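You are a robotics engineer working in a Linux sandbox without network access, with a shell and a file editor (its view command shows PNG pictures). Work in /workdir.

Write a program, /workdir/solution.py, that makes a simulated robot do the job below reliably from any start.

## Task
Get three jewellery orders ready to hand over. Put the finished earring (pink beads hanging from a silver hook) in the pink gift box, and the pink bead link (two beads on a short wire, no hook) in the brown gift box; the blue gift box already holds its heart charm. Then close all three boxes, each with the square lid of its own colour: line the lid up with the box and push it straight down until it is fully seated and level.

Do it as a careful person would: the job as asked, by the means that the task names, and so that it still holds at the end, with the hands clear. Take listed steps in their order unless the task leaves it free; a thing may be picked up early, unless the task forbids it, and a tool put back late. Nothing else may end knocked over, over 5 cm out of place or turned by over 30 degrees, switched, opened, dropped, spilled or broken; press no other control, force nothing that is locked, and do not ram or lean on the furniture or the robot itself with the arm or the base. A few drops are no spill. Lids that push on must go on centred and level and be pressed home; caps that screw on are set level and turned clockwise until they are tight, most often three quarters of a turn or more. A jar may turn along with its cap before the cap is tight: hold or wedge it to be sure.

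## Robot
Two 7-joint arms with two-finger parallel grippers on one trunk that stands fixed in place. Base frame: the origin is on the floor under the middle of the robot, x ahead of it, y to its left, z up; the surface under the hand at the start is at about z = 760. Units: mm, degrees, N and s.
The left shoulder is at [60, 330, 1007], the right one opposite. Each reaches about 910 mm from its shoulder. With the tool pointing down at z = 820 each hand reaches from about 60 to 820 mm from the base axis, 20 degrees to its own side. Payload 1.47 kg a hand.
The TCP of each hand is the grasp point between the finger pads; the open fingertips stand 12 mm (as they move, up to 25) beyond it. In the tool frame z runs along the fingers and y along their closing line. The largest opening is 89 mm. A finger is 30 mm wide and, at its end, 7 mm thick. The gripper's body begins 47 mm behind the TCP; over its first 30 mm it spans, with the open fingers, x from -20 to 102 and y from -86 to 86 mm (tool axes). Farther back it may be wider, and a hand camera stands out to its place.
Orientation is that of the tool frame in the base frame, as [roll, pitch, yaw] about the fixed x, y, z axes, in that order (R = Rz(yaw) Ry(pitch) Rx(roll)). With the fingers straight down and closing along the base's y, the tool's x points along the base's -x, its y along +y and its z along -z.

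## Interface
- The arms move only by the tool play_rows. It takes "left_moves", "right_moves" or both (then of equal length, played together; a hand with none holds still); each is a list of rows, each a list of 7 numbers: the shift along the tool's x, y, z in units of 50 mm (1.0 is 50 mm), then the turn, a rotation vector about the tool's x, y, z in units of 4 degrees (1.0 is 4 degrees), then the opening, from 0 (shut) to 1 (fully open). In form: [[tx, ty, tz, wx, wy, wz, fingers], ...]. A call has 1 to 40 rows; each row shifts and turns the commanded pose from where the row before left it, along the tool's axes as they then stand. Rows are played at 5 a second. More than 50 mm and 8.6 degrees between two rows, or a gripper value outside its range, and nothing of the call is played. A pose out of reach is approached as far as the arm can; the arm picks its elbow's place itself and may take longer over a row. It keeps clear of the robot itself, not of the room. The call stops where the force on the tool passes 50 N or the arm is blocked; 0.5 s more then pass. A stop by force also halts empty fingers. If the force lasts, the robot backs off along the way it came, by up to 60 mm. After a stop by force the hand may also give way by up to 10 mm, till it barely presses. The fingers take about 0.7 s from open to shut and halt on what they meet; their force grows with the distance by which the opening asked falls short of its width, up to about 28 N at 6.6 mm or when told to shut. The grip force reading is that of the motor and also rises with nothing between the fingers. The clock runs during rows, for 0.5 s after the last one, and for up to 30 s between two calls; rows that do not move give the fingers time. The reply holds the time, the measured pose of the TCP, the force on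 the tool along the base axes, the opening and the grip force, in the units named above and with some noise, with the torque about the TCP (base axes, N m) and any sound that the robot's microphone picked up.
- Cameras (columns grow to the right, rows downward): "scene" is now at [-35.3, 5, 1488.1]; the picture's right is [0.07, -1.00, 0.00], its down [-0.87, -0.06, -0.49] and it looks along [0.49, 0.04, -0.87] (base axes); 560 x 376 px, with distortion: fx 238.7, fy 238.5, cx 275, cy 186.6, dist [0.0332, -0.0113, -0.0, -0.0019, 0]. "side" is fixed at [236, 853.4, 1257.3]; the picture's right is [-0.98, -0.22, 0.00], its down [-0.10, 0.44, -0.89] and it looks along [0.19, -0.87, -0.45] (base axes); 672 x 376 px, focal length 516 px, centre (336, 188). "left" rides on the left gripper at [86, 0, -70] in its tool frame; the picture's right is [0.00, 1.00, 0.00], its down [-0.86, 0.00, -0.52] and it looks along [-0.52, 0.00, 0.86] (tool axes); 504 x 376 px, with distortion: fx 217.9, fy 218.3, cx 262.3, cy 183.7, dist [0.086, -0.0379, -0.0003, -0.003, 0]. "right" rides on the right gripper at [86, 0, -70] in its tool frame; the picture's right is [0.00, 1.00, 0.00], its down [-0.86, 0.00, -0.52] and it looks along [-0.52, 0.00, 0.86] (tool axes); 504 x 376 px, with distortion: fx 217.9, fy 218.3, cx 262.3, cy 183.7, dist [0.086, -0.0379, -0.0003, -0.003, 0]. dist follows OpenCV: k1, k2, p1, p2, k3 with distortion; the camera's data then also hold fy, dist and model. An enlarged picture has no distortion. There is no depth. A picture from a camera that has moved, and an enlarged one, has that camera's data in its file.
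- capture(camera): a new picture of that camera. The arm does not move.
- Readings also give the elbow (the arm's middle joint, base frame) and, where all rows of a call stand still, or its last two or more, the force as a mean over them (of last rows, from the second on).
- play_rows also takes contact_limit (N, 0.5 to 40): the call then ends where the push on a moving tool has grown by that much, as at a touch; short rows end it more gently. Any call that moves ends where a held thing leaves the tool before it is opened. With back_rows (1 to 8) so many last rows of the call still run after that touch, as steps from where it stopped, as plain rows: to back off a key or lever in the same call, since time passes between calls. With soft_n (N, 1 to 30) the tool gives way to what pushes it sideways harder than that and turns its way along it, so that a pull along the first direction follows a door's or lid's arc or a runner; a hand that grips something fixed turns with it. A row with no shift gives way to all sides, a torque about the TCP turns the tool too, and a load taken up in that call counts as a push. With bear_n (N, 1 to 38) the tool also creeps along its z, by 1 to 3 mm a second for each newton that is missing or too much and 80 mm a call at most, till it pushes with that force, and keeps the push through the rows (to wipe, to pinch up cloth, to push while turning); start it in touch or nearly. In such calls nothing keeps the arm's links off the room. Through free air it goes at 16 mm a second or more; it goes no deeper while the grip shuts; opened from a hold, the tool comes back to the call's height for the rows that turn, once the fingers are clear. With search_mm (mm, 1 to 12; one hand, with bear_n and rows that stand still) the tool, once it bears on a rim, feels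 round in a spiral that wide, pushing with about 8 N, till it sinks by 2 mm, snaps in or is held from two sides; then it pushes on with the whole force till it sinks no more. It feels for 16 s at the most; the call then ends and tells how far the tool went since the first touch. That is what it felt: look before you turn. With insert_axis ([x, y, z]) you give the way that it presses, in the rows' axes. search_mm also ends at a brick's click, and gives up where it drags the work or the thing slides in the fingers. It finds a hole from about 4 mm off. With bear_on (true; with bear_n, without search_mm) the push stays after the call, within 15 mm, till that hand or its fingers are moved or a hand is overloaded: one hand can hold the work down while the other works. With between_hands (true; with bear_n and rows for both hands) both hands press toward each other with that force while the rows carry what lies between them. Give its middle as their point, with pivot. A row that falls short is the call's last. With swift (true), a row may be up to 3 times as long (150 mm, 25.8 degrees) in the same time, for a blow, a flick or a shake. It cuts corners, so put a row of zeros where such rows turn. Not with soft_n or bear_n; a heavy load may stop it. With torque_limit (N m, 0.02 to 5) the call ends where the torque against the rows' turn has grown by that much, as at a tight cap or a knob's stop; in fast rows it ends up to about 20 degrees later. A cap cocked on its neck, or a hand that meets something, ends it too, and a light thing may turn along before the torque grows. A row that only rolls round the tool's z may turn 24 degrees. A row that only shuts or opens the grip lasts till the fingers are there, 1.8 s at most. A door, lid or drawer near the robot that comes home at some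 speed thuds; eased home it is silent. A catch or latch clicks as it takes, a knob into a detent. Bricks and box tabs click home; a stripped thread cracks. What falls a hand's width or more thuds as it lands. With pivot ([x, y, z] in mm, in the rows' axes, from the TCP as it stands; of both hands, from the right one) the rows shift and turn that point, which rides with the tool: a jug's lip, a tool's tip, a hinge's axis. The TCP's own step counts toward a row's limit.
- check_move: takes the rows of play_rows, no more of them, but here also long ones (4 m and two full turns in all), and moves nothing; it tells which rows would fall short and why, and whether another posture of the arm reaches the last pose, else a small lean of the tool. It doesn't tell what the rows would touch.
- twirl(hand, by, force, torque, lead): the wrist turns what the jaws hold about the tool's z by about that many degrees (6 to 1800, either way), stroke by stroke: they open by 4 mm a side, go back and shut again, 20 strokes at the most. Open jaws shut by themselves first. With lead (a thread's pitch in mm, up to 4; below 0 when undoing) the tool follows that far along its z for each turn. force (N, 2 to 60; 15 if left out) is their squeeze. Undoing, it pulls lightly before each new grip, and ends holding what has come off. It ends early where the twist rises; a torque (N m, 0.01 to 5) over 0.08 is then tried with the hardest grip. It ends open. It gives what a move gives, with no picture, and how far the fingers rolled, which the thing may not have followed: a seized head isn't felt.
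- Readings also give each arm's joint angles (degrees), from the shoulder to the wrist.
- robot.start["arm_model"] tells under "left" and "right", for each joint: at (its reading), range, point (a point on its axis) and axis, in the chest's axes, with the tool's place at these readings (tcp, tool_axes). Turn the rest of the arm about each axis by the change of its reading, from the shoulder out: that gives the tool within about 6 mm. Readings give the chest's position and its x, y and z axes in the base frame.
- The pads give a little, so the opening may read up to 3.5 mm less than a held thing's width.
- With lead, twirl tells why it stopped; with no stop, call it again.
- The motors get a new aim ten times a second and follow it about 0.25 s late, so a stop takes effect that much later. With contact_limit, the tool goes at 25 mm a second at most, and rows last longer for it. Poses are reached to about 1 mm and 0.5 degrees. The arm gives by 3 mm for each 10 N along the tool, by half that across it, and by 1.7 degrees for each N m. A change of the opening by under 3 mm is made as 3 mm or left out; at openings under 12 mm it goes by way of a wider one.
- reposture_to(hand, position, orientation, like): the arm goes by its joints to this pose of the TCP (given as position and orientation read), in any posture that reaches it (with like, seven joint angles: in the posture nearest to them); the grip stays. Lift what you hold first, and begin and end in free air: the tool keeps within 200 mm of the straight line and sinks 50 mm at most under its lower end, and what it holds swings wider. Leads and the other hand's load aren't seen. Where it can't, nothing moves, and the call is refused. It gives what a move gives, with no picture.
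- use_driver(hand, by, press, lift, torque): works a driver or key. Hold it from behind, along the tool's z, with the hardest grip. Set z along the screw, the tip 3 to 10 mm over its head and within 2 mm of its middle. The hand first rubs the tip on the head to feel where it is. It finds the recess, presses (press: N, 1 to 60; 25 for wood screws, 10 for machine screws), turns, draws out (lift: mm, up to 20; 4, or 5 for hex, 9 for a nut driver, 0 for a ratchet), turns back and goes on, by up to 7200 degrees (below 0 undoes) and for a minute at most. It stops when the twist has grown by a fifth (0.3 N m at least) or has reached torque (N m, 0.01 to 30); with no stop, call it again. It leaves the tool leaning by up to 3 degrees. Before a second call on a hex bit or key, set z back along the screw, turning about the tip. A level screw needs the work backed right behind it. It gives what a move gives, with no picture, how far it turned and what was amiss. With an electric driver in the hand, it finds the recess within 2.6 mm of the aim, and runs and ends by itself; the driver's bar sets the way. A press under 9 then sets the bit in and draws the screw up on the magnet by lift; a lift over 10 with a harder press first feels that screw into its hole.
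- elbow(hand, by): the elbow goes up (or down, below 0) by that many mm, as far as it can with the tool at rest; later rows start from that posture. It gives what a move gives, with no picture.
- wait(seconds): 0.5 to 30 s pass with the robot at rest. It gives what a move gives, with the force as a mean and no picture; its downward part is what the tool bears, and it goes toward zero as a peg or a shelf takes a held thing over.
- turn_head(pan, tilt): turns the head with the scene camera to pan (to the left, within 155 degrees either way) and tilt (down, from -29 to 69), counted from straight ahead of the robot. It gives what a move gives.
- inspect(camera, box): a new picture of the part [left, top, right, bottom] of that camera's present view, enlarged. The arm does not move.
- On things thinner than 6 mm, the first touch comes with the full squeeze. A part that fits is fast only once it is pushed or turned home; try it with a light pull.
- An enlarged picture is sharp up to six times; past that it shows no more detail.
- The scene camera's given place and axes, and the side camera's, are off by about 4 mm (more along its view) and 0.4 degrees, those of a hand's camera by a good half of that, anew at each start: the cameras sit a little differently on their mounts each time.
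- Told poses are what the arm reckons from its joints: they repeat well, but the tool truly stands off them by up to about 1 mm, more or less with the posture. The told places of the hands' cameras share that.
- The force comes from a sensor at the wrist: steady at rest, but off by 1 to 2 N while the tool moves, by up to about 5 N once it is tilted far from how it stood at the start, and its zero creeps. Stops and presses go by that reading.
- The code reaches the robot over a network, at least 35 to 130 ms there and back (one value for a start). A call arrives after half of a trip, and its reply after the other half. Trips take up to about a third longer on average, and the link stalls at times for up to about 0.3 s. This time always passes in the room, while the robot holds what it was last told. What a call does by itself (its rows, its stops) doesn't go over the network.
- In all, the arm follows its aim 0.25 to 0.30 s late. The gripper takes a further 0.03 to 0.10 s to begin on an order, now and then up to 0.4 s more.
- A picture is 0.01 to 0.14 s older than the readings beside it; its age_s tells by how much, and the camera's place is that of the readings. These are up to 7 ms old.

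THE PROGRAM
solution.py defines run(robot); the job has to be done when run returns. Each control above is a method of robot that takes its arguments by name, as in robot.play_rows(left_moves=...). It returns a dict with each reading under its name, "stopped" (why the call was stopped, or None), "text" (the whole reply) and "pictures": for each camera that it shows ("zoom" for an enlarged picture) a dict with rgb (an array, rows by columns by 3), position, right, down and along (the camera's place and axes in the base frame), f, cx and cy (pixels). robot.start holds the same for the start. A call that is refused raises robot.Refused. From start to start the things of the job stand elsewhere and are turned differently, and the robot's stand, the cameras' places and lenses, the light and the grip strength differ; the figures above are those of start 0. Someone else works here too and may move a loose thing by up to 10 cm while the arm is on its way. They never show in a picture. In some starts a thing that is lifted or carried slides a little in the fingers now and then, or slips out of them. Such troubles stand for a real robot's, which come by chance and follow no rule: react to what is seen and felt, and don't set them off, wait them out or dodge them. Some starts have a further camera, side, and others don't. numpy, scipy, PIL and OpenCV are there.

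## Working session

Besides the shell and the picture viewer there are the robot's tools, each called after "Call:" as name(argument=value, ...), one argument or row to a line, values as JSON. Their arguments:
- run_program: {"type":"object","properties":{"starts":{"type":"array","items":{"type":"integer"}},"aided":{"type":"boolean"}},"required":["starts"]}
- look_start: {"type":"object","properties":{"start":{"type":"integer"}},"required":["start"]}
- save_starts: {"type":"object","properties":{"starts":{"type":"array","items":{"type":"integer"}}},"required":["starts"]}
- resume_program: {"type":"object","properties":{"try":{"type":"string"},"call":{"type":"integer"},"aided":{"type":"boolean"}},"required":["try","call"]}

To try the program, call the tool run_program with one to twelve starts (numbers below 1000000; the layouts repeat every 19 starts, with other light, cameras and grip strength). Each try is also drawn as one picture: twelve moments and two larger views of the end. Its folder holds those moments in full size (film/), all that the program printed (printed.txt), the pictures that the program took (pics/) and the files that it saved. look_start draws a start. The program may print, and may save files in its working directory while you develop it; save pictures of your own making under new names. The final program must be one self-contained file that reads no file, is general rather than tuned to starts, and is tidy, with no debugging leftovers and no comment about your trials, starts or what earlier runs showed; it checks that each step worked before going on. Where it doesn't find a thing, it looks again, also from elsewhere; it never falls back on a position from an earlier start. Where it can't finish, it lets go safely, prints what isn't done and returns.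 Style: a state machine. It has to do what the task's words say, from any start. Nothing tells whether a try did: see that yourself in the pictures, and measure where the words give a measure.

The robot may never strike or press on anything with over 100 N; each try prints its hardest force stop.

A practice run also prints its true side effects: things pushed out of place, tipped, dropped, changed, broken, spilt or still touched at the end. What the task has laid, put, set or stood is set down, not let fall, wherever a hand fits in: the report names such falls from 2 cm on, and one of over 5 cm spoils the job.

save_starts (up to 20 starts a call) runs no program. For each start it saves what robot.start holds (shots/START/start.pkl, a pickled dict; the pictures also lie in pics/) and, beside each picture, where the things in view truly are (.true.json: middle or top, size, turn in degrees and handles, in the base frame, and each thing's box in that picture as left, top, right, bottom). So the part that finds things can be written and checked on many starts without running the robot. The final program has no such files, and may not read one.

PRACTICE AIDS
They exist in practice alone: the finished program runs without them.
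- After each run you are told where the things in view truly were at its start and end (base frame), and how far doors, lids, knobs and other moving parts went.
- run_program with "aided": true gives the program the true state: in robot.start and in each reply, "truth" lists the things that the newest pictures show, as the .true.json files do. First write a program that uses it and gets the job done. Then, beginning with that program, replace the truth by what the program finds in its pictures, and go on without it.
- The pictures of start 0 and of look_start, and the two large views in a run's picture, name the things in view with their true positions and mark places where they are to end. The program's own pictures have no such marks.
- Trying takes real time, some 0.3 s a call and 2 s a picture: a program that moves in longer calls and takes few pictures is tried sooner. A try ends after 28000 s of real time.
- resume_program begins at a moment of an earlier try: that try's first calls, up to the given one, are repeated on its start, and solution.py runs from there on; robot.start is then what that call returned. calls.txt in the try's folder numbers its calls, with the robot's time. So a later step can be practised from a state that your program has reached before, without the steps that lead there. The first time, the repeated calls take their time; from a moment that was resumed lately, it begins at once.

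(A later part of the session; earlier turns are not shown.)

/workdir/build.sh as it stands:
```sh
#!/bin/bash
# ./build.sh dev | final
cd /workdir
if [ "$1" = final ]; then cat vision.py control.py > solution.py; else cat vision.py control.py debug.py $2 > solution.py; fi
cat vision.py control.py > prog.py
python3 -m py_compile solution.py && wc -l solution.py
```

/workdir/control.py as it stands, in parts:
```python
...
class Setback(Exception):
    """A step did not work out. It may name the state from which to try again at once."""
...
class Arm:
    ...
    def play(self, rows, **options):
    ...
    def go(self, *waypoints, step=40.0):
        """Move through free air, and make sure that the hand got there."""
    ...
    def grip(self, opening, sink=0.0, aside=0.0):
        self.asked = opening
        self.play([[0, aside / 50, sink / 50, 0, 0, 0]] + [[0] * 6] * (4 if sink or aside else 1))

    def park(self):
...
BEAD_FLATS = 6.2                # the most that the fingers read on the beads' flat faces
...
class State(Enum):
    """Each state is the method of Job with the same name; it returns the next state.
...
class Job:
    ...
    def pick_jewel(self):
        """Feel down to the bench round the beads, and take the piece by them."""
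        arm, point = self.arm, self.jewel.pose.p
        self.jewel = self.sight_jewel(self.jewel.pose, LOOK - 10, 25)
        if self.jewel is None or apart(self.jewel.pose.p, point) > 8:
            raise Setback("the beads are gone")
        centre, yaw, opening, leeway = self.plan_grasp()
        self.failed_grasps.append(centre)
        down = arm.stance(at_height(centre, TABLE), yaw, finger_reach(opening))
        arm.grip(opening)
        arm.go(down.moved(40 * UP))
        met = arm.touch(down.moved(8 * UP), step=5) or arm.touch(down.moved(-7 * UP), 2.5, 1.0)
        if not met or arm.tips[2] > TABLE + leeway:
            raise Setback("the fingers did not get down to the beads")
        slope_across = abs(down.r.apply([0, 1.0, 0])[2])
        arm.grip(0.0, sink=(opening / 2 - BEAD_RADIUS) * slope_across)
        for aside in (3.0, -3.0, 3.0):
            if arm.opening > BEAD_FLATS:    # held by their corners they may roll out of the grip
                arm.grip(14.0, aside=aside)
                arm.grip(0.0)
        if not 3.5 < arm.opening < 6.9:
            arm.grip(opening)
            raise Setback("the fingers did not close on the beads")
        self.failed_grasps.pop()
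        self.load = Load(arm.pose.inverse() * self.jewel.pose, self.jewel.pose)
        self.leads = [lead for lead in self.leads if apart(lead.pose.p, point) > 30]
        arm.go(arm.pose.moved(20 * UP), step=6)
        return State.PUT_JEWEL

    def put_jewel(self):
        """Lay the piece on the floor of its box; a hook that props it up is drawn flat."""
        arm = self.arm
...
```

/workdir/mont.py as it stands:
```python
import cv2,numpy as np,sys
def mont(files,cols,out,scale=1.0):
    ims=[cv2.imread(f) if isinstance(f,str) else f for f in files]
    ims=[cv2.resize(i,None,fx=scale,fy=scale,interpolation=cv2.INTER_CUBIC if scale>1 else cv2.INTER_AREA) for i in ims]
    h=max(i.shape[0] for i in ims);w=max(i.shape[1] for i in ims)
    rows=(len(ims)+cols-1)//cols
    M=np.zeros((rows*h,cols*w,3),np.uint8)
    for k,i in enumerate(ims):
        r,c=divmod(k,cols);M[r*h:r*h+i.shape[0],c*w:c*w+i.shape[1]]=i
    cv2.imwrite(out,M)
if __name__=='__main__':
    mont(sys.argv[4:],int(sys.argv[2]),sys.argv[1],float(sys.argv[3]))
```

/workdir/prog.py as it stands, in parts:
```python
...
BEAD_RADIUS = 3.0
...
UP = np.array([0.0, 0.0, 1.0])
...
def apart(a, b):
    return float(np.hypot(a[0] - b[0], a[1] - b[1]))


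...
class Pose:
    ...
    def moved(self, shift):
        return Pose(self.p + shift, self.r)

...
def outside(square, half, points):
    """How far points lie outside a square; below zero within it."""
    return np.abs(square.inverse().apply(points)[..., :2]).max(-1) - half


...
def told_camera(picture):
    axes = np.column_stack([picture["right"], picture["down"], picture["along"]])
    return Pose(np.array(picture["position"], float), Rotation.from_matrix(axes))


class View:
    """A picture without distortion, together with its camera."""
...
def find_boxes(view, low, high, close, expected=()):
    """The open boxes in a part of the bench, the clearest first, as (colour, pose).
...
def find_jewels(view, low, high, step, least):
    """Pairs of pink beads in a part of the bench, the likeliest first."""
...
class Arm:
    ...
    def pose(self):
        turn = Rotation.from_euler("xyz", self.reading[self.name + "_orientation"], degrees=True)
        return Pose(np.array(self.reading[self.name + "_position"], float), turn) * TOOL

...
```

```bash
cd /workdir && cat cj.py | head -50
```

```text
import sys,glob,re,pickle,numpy as np,cv2
# cj.py RUN [name] : montage of the last picture of each check_jewel
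from mont import mont
ims=[]
for f in sorted(glob.glob(f'runs/{sys.argv[1]}_start*/pics.pkl'),key=lambda s:int(re.search(r'start(\d+)',s).group(1))):
    P=pickle.load(open(f,'rb')); n=re.search(r'start(\d+)',f).group(1)
    for i,p in enumerate(P):
        if (sys.argv[2] if len(sys.argv)>2 else 'check_jewel') in p['names']:
            im=p['rgb'][...,::-1].copy(); h,w=im.shape[:2]
            im=im[int(.08*h):int(.92*h),int(.15*w):int(.85*w)].copy()
            cv2.putText(im,f'{n}:{i}',(5,30),0,1.0,(255,0,0),2); ims.append(im)
mont(ims,5,'view/a.png',0.75)
print(len(ims))
```

```bash
cd /workdir && cat runs/045_start156/pics/071_zoom.json && cat mont.py && cat > fc.py <<'EOF'
# fc.py RUN start... : for each start, the last hand picture that shows each open box with a piece in it
import sys,glob,json,re,numpy as np,cv2
from mont import mont
import prog as P
def load(f):
    d=json.load(open(f)); d=d.get('camera',d) if isinstance(d.get('camera'),dict) else d
    d['rgb']=cv2.imread(f[:-5]+'.png')[...,::-1]
    return d
ims=[]
for n in sys.argv[2:]:
    best={}
    for f in sorted(glob.glob(f'runs/{sys.argv[1]}_start{n}/pics/*_zoom.json')):
        d=load(f)
        pos=np.array(d['position'])
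        if not 895<pos[2]<950: continue
        v=P.View(d)
        h,w=d['rgb'].shape[:2]
        ray=np.array(d['along'])+np.array(d['right'])*(w/2-d['cx'])/d['f']+np.array(d['down'])*(h/2-d['cy'])/d['f']
        c=pos+ray*(775-pos[2])/ray[2]
        if P.apart(c,pos)>62: continue
        for col,b in P.find_boxes(v,c-70,c+70,True):
            if P.apart(b.p,c)<25:
                js=[j for j in P.find_jewels(v,b.p-55,b.p+55,0.5,0.35) if P.outside(b,35,j.pose.p)<0]
                if js: best[(round(b.p[0]/40),round(b.p[1]/40))]=(f,d)
                break
    for k,(f,d) in best.items():
        im=d['rgb'][...,::-1].copy(); h,w=im.shape[:2]
        im=im[int(.05*h):int(.95*h),int(.15*w):int(.85*w)].copy()
        im=cv2.resize(im,(300,290),interpolation=cv2.INTER_AREA)
        cv2.putText(im,n+':'+f.split('/')[-1][:3],(5,22),0,0.7,(255,0,0),2); ims.append(im)
mont(ims,6,'view/a.png',0.8)
print(len(ims))
EOF
python fc.py 045 156 157 158 159 160 161 162 163 164 165 166 167
```

```text
{"position": [544.2, -150.5, 912.8], "right": [0.9797, 0.2003, 0.0015], "down": [0.1706, -0.8378, 0.5186], "along": [0.1052, -0.5078, -0.8551], "f": 546.1, "cx": 234.8, "cy": 204.4, "age_s": 0.113}import cv2,numpy as np,sys
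def mont(files,cols,out,scale=1.0):
    ims=[cv2.imread(f) if isinstance(f,str) else f for f in files]
    ims=[cv2.resize(i,None,fx=scale,fy=scale,interpolation=cv2.INTER_CUBIC if scale>1 else cv2.INTER_AREA) for i in ims]
    h=max(i.shape[0] for i in ims);w=max(i.shape[1] for i in ims)
    rows=(len(ims)+cols-1)//cols
    M=np.zeros((rows*h,cols*w,3),np.uint8)
    for k,i in enumerate(ims):
        r,c=divmod(k,cols);M[r*h:r*h+i.shape[0],c*w:c*w+i.shape[1]]=i
    cv2.imwrite(out,M)
if __name__=='__main__':
    mont(sys.argv[4:],int(sys.argv[2]),sys.argv[1],float(sys.argv[3]))
18
```

View /workdir/view/a.png

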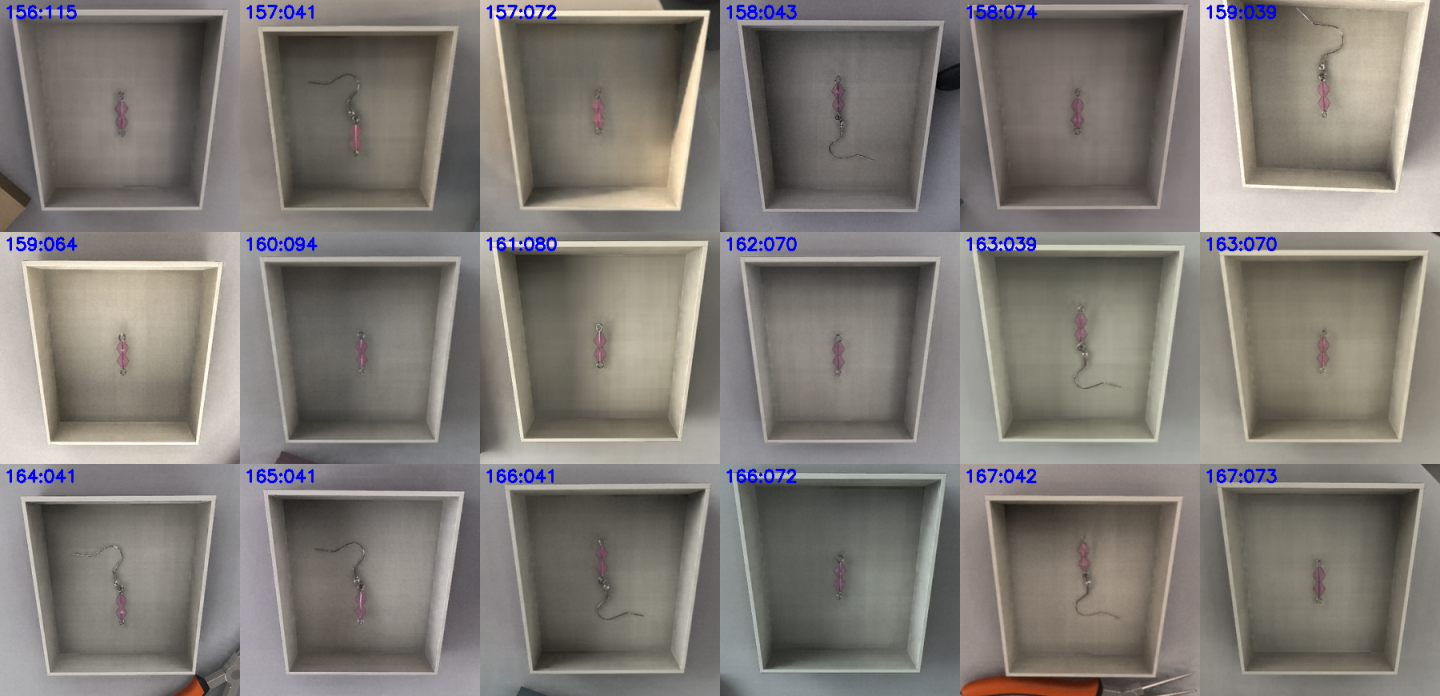

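```bash
cd /workdir && cat > fc2.py <<'EOF'
# fc2.py RUN start... : pictures taken from the checking stance (camera about 26 mm from the point looked at)
import sys,glob,json,numpy as np,cv2
from mont import mont
ims=[]
for n in sys.argv[2:]:
    k=0
    for f in sorted(glob.glob(f'runs/{sys.argv[1]}_start{n}/pics/*_zoom.json')):
        d=json.load(open(f)); pos=np.array(d['position'])
        if not 900<pos[2]<935: continue
        im=cv2.imread(f[:-5]+'.png'); h,w=im.shape[:2]
        ray=np.array(d['along'])+np.array(d['right'])*(w/2-d['cx'])/d['f']+np.array(d['down'])*(h/2-d['cy'])/d['f']
        c=pos+ray*(775-pos[2])/ray[2]
        if np.hypot(*(c-pos)[:2])>50: continue
        im=cv2.resize(im[int(.05*h):int(.95*h),int(.15*w):int(.85*w)],(240,232),interpolation=cv2.INTER_AREA)
        cv2.putText(im,n+':'+f.split('/')[-1][:3],(5,18),0,0.6,(255,0,0),2); ims.append(im); k+=1
        if k==2: break
mont(ims,6,'view/a.png',1.0)
print(len(ims))
EOF
python fc2.py 045 156 160 161 162 164 165; python mont.py view/b.png 4 0.7 runs/045_start156/pics/0{13,16,28,38,40,43,45,61}_zoom.png
```

```text
12
```

View /workdir/view/a.png

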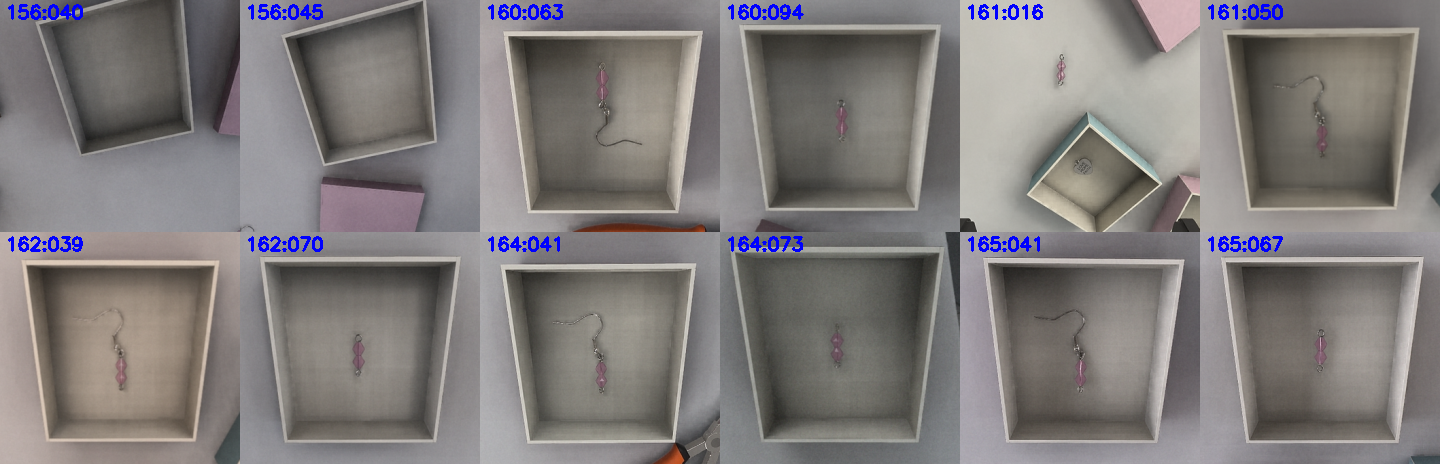

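View /workdir/view/b.png

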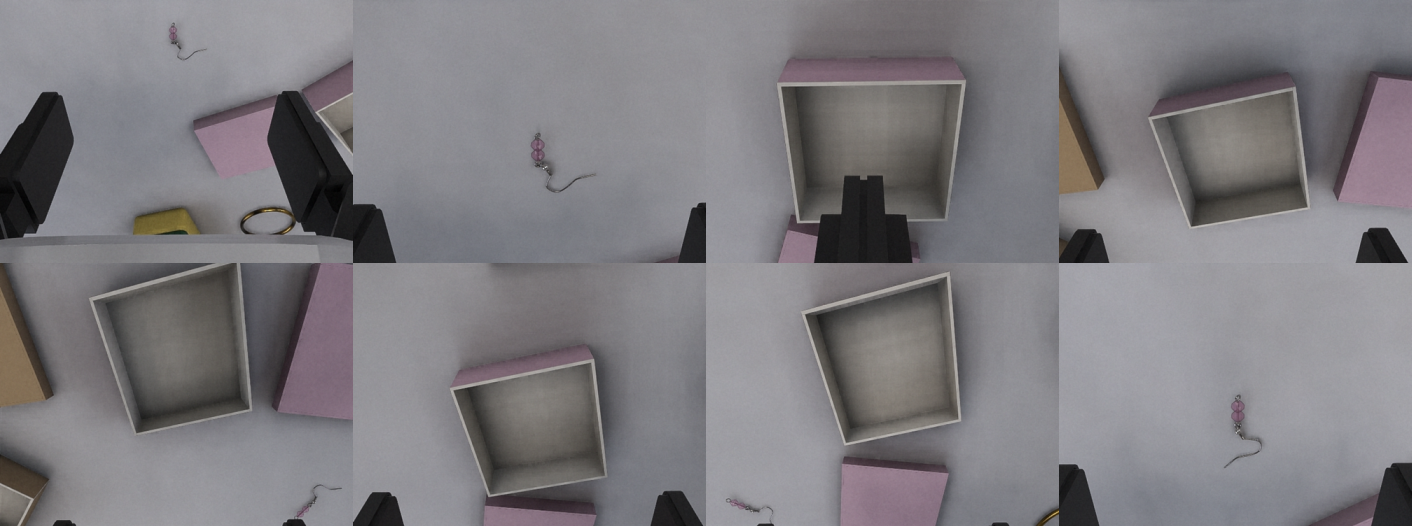

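```bash
cd /workdir && ls runs/045_start161/pics | grep png | tr '\n' ' '; echo; sed -n 105,150p runs/045_start161/calls.txt | tr '\n' ';'; echo; python mont.py view/b.png 4 0.7 runs/045_start156/pics/0{71,73,83}_zoom.png runs/045_start156/pics/115_zoom.png
```

```text
000_left.png 000_right.png 000_scene.png 000_side.png 005_zoom.png 006_zoom.png 007_zoom.png 008_zoom.png 009_zoom.png 010_zoom.png 013_zoom.png 014_zoom.png 016_zoom.png 023_zoom.png 024_zoom.png 026_zoom.png 038_zoom.png 040_zoom.png 050_zoom.png 057_zoom.png 059_zoom.png 070_zoom.png 072_zoom.png 080_zoom.png 087_zoom.png 089_zoom.png 098_zoom.png 100_zoom.png 103_zoom.png 109_zoom.png 111_zoom.png 123_zoom.png 125_zoom.png 127_zoom.png 145_zoom.png 146_zoom.png 147_zoom.png 148_zoom.png 149_zoom.png 151_zoom.png 153_zoom.png 155_zoom.png 158_zoom.png 160_zoom.png 169_zoom.png 171_zoom.png 176_zoom.png 178_zoom.png 190_zoom.png 195_zoom.png 197_zoom.png 206_zoom.png 208_zoom.png 212_zoom.png 214_zoom.png 225_zoom.png 
105 155.8 s inspect;106 157.1 s play_rows;107 157.9 s play_rows;108 159.5 s play_rows;109 161.2 s play_rows;110 162.4 s play_rows;111 163.6 s play_rows;112 165.2 s play_rows;113 166.6 s play_rows;114 169.4 s play_rows;115 170.6 s play_rows;116 171.8 s play_rows;117 173.2 s play_rows;118 174.7 s play_rows;119 178.1 s reposture_to;120 179.1 s turn_head;121 179.2 s inspect;122 179.3 s inspect;123 179.4 s inspect;124 179.5 s inspect;125 179.6 s inspect;126 179.7 s inspect;127 184.8 s play_rows;128 184.9 s inspect;129 188.0 s play_rows;130 188.1 s inspect;131 191.4 s play_rows;132 191.5 s inspect;133 192.4 s play_rows;134 192.5 s inspect;135 193.8 s play_rows;136 194.7 s play_rows;137 196.3 s play_rows;138 197.9 s play_rows;139 199.1 s play_rows;140 200.3 s play_rows;141 203.7 s play_rows;142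 203.7 s inspect;143 204.7 s play_rows;144 204.8 s inspect;145 206.1 s play_rows;146 207.1 s play_rows;147 209.3 s play_rows;148 211.6 s play_rows;149 211.7 s inspect;150 213.1 s play_rows;
```

View /workdir/view/b.png

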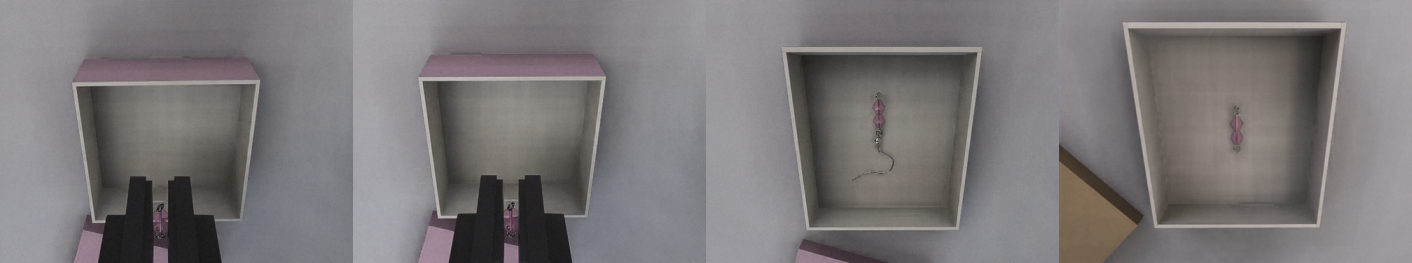

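View /workdir/runs/045_start161/film.png

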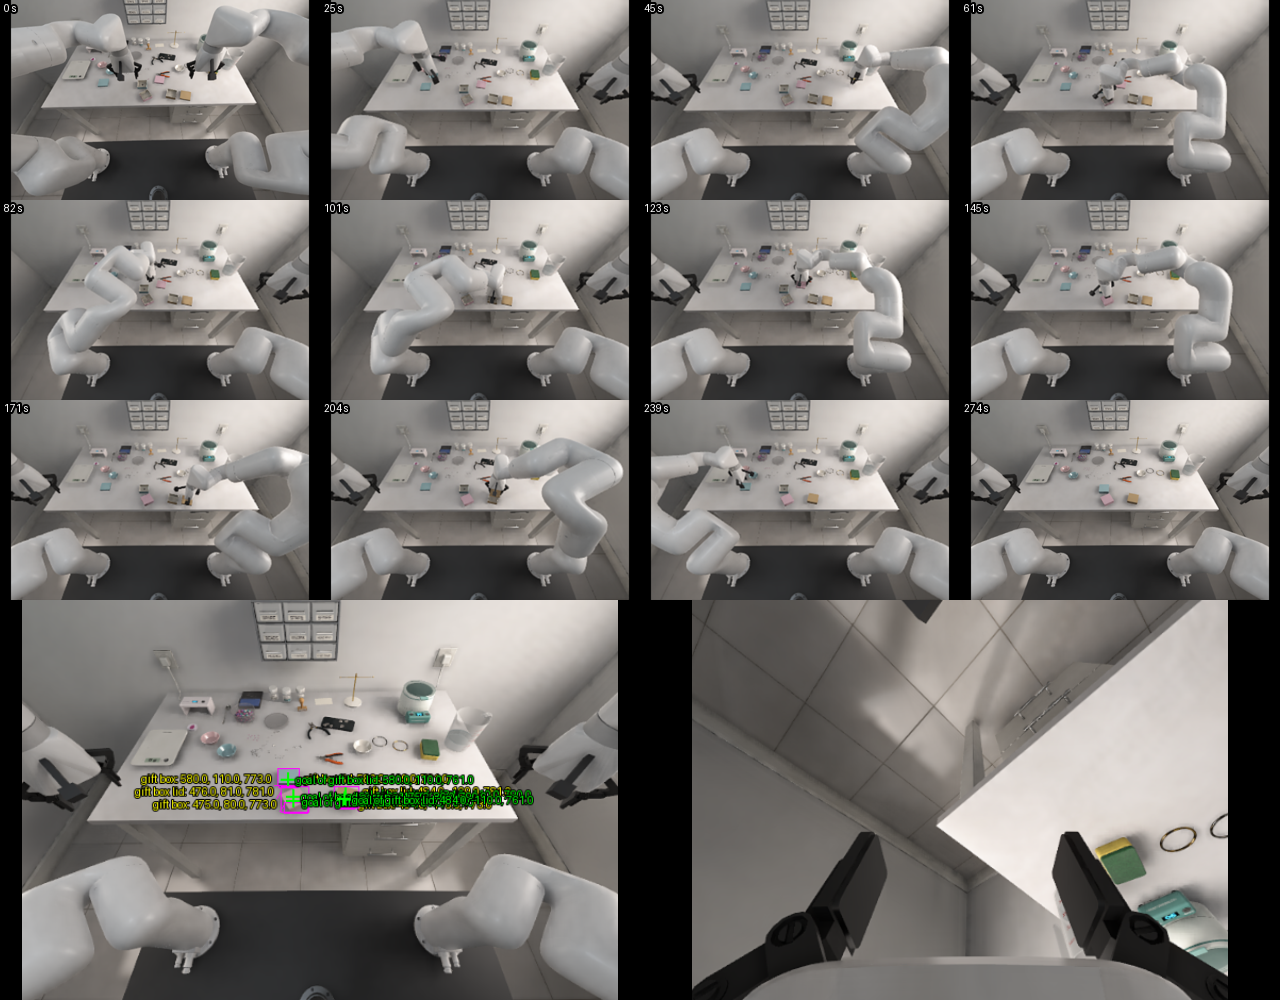

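```bash
cd /workdir && cp solution.py final_045.py && cat > solution.py <<'EOF'
def run(robot):
    s = robot.start
    print(s.get("stopped"), s["right_position"], s["right_force"], s["right_opening"], s["right_grasp_force"], s.get("sound"))
EOF
```

```text
(no output)
```

Call:
resume_program(
  try="045_start156",
  call=19,
)

```text
start 156: the program ran to its end; ended at 30 s after 0 calls; force stops 0; side effects: earring drop is still touched; earring is still touched; picture: runs/046_start156/film.png
truly, at the start (base frame, mm): bead link middle [523.0, 31.0, 763.0], turned -62.0 degrees; gift box middle [469.0, -85.0, 773.0], turned 144.0 degrees; gift box middle [564.0, -234.0, 773.0], turned -78.0 degrees; gift box lid middle [565.0, -336.0, 766.0], turned -6.0 degrees; gift box lid middle [572.0, -111.0, 766.0], turned -82.0 degrees; gift box lid middle [601.0, 485.0, 766.0], turned 33.0 degrees; gift box middle [530.0, 110.0, 773.0], turned -90.0 degrees; bead drop middle [438.0, -340.0, 763.0], turned to -60.6 degrees (shut -125.0, open 125.0); heart charm middle [539.0, 110.0, 762.0], turned -90.0 degrees; sponge middle [680.0, -480.0, 776.0]; round-nose pliers handle middle [632.0, -55.0, 766.0], turned to -0.0 degrees (shut 0.0, open 15.0); sorting dish middle [700.0, -200.0, 772.0], turned -90.0 degrees; brass bangle middle [720.0, -370.0, 762.0], turned -90.0 degrees; round-nose pliers middle [657.0, -52.0, 766.0], turned -90.0 degrees; steel bangle middle [750.0, -285.0, 762.0], turned -90.0 degrees
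truly, at the end (base frame, mm): gift box middle [469.0, -85.0, 773.0], turned 144.0 degrees; bead earring middle [453.0, -339.0, 762.0], turned -89.0 degrees; gift box middle [564.0, -234.0, 773.0], turned -78.0 degrees; gift box lid middle [565.0, -336.0, 766.0], turned -6.0 degrees; gift box lid middle [572.0, -111.0, 766.0], turned -82.0 degrees; gift box lid middle [601.0, 485.0, 766.0], turned 33.0 degrees; gift box middle [530.0, 110.0, 773.0], turned -90.0 degrees; bead drop middle [437.0, -341.0, 763.0], turned to -68.1 degrees (shut -125.0, open 125.0); sponge middle [680.0, -480.0, 776.0]; brass bangle middle [720.0, -370.0, 762.0], turned -90.0 degrees; sorting dish middle [700.0, -200.0, 772.0], turned -90.0 degrees; steel bangle middle [750.0, -285.0, 762.0], turned -90.0 degrees; round-nose pliers handle middle [632.0, -55.0, 766.0], turned to -0.0 degrees (shut 0.0, open 15.0); round-nose pliers middle [657.0, -52.0, 766.0], turned -90.0 degrees; top drawer unit drawer middle [703.0, -380.0, 503.0], slid to 0.0 (shut 0.0, open 455.0); water jug middle [730.0, -625.0, 832.0], turned -70.0 degrees
truly, parts that move: bead drop turns from -125 (shut) to 125 (open) degrees: -60.6 at the start, -68.1 to -60.6 on the way, -68.1 at the end; round-nose pliers handle turns from 0 (shut) to 15 (open) degrees: -0 at the start, -0 to -0 on the way, -0 at the end; top drawer unit drawer slides from 0 (shut) to 455 (open) mm: 0 at the start, 0 to 0 on the way, 0 at the end
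None [432.8, -338.5, 785.3] [0.1, 0.0, 0.3] 6.3 24.6 None
```

Call:
resume_program(
  try="045_start156",
  call=21,
)

```text
start 156: the program ran to its end; ended at 33 s after 0 calls; force stops 1, the hardest at 50 N; side effects: earring drop is still touched; picture: runs/047_start156/film.png
truly, at the start (base frame, mm): bead link middle [523.0, 31.0, 763.0], turned -62.0 degrees; gift box middle [469.0, -85.0, 773.0], turned 144.0 degrees; gift box middle [564.0, -234.0, 773.0], turned -78.0 degrees; gift box lid middle [565.0, -336.0, 766.0], turned -6.0 degrees; gift box lid middle [572.0, -111.0, 766.0], turned -82.0 degrees; gift box lid middle [601.0, 485.0, 766.0], turned 33.0 degrees; gift box middle [530.0, 110.0, 773.0], turned -90.0 degrees; bead drop middle [438.0, -340.0, 763.0], turned to -60.6 degrees (shut -125.0, open 125.0); heart charm middle [539.0, 110.0, 762.0], turned -90.0 degrees; sponge middle [680.0, -480.0, 776.0]; round-nose pliers handle middle [632.0, -55.0, 766.0], turned to -0.0 degrees (shut 0.0, open 15.0); sorting dish middle [700.0, -200.0, 772.0], turned -90.0 degrees; brass bangle middle [720.0, -370.0, 762.0], turned -90.0 degrees; round-nose pliers middle [657.0, -52.0, 766.0], turned -90.0 degrees; steel bangle middle [750.0, -285.0, 762.0], turned -90.0 degrees
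truly, at the end (base frame, mm): gift box middle [469.0, -85.0, 773.0], turned 144.0 degrees; bead earring middle [455.0, -350.0, 763.0], turned 114.0 degrees; gift box middle [564.0, -234.0, 773.0], turned -78.0 degrees; gift box lid middle [565.0, -336.0, 766.0], turned -6.0 degrees; gift box lid middle [572.0, -111.0, 766.0], turned -82.0 degrees; gift box lid middle [601.0, 485.0, 766.0], turned 33.0 degrees; gift box middle [530.0, 110.0, 773.0], turned -90.0 degrees; bead drop middle [442.0, -337.0, 763.0], turned to 3.9 degrees (shut -125.0, open 125.0); sponge middle [680.0, -480.0, 776.0]; brass bangle middle [720.0, -370.0, 762.0], turned -90.0 degrees; sorting dish middle [700.0, -200.0, 772.0], turned -90.0 degrees; steel bangle middle [750.0, -285.0, 762.0], turned -90.0 degrees; round-nose pliers handle middle [632.0, -55.0, 766.0], turned to -0.0 degrees (shut 0.0, open 15.0); round-nose pliers middle [657.0, -52.0, 766.0], turned -90.0 degrees; top drawer unit drawer middle [703.0, -380.0, 503.0], slid to 0.0 (shut 0.0, open 455.0); water jug middle [730.0, -625.0, 832.0], turned -70.0 degrees
truly, parts that move: bead drop turns from -125 (shut) to 125 (open) degrees: -60.6 at the start, -68.1 to 3.9 on the way, 3.9 at the end; round-nose pliers handle turns from 0 (shut) to 15 (open) degrees: -0 at the start, -0 to -0 on the way, -0 at the end; top drawer unit drawer slides from 0 (shut) to 455 (open) mm: 0 at the start, 0 to 0 on the way, 0 at the end
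stopped in row 1 (right hand): the force on the tool passed its limit at 50 N (the readings are from after the stop); the commanded pose is now the measured one [435.6, -335.2, 788.1] [1.7, 0.7, 3.2] 6.1 0.4 None
```

Call:
resume_program(
  try="045_start156",
  call=22,
)

```text
start 156: the program ran to its end; ended at 34 s after 0 calls; force stops 1, the hardest at 50 N; side effects: none; picture: runs/048_start156/film.png
truly, at the start (base frame, mm): bead link middle [523.0, 31.0, 763.0], turned -62.0 degrees; gift box middle [469.0, -85.0, 773.0], turned 144.0 degrees; gift box middle [564.0, -234.0, 773.0], turned -78.0 degrees; gift box lid middle [565.0, -336.0, 766.0], turned -6.0 degrees; gift box lid middle [572.0, -111.0, 766.0], turned -82.0 degrees; gift box lid middle [601.0, 485.0, 766.0], turned 33.0 degrees; gift box middle [530.0, 110.0, 773.0], turned -90.0 degrees; bead drop middle [438.0, -340.0, 763.0], turned to -60.6 degrees (shut -125.0, open 125.0); heart charm middle [539.0, 110.0, 762.0], turned -90.0 degrees; sponge middle [680.0, -480.0, 776.0]; round-nose pliers handle middle [632.0, -55.0, 766.0], turned to -0.0 degrees (shut 0.0, open 15.0); sorting dish middle [700.0, -200.0, 772.0], turned -90.0 degrees; brass bangle middle [720.0, -370.0, 762.0], turned -90.0 degrees; round-nose pliers middle [657.0, -52.0, 766.0], turned -90.0 degrees; steel bangle middle [750.0, -285.0, 762.0], turned -90.0 degrees
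truly, at the end (base frame, mm): gift box middle [469.0, -85.0, 773.0], turned 144.0 degrees; gift box middle [564.0, -234.0, 773.0], turned -78.0 degrees; gift box lid middle [565.0, -336.0, 766.0], turned -6.0 degrees; gift box lid middle [572.0, -111.0, 766.0], turned -82.0 degrees; gift box lid middle [601.0, 485.0, 766.0], turned 33.0 degrees; gift box middle [530.0, 110.0, 773.0], turned -90.0 degrees; sponge middle [680.0, -480.0, 776.0]; brass bangle middle [720.0, -370.0, 762.0], turned -90.0 degrees; sorting dish middle [700.0, -200.0, 772.0], turned -90.0 degrees; steel bangle middle [750.0, -285.0, 762.0], turned -90.0 degrees; round-nose pliers handle middle [632.0, -55.0, 766.0], turned to -0.0 degrees (shut 0.0, open 15.0); round-nose pliers middle [657.0, -52.0, 766.0], turned -90.0 degrees; water jug middle [730.0, -625.0, 832.0], turned -70.0 degrees; top drawer unit drawer middle [703.0, -380.0, 503.0], slid to 0.0 (shut 0.0, open 455.0); kitchen scale tare button middle [624.0, 615.0, 779.0], slid to -0.0 (shut 0.0, open 2.0)
truly, parts that move: bead drop turns from -125 (shut) to 125 (open) degrees: -60.6 at the start, -68.1 to 21.1 on the way, 21.1 at the end; round-nose pliers handle turns from 0 (shut) to 15 (open) degrees: -0 at the start, -0 to -0 on the way, -0 at the end; top drawer unit drawer slides from 0 (shut) to 455 (open) mm: 0 at the start, 0 to 0 on the way, 0 at the end; kitchen scale tare button slides from 0 (shut) to 2 (open) mm: -0 at the start, -0 to -0 on the way, -0 at the end
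None [434.7, -336.2, 806.0] [0.6, 0.0, -0.1] 0.0 19.6 None
```

```bash
cd /workdir && cp control.py control_old8.py && python - <<'EOF'
s=open('control.py').read()
old='''        self.asked = opening
        self.play([[0, aside / 50, sink / 50, 0, 0, 0]] + [[0] * 6] * (4 if sink or aside else 1))
'''
new='''        """Set the opening; tells why the fingers were stopped, if they were."""
        self.asked = opening
        rest = [[0] * 6] * (4 if sink or aside else 1)
        return self.play([[0, aside / 50, sink / 50, 0, 0, 0], *rest])
'''
assert old in s; s=s.replace(old,new)
old='''        arm.grip(0.0, sink=(opening / 2 - BEAD_RADIUS) * slope_across)
        for aside in (3.0, -3.0, 3.0):
            if arm.opening > BEAD_FLATS:    # held by their corners they may roll out of the grip
                arm.grip(14.0, aside=aside)
                arm.grip(0.0)
        if not 3.5 < arm.opening < 6.9:
'''
new='''        stopped = arm.grip(0.0, sink=(opening / 2 - BEAD_RADIUS) * slope_across)
        for aside in (3.0, -3.0, 3.0):      # held by their corners they may roll out of the grip
            if arm.opening > BEAD_FLATS and not stopped:
                stopped = arm.grip(14.0, aside=aside) or arm.grip(0.0)
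        if stopped or not 3.5 < arm.opening < 6.9:
'''
assert old in s; s=s.replace(old,new)
old='''        arm.go(arm.pose.moved(20 * UP), step=6)
        return State.PUT_JEWEL
'''
new='''        arm.go(arm.pose.moved(20 * UP), step=6)
        if arm.opening < BEAD_RADIUS:
            raise Setback("it did not come up with the fingers")
        return State.PUT_JEWEL
'''
assert old in s; s=s.replace(old,new)
open('control.py','w').write(s)
EOF
./build.sh final && diff final_045.py solution.py; awk 'length>100' solution.py
```

```text
1392 solution.py
732a733
>         """Set the opening; tells why the fingers were stopped, if they were."""
734c735,736
<         self.play([[0, aside / 50, sink / 50, 0, 0, 0]] + [[0] * 6] * (4 if sink or aside else 1))
---
>         rest = [[0] * 6] * (4 if sink or aside else 1)
>         return self.play([[0, aside / 50, sink / 50, 0, 0, 0], *rest])
1161,1166c1163,1167
<         arm.grip(0.0, sink=(opening / 2 - BEAD_RADIUS) * slope_across)
<         for aside in (3.0, -3.0, 3.0):
<             if arm.opening > BEAD_FLATS:    # held by their corners they may roll out of the grip
<                 arm.grip(14.0, aside=aside)
<                 arm.grip(0.0)
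<         if not 3.5 < arm.opening < 6.9:
---
>         stopped = arm.grip(0.0, sink=(opening / 2 - BEAD_RADIUS) * slope_across)
>         for aside in (3.0, -3.0, 3.0):      # held by their corners they may roll out of the grip
>             if arm.opening > BEAD_FLATS and not stopped:
>                 stopped = arm.grip(14.0, aside=aside) or arm.grip(0.0)
>         if stopped or not 3.5 < arm.opening < 6.9:
1172a1174,1175
>         if arm.opening < BEAD_RADIUS:
>             raise Setback("it did not come up with the fingers")
```

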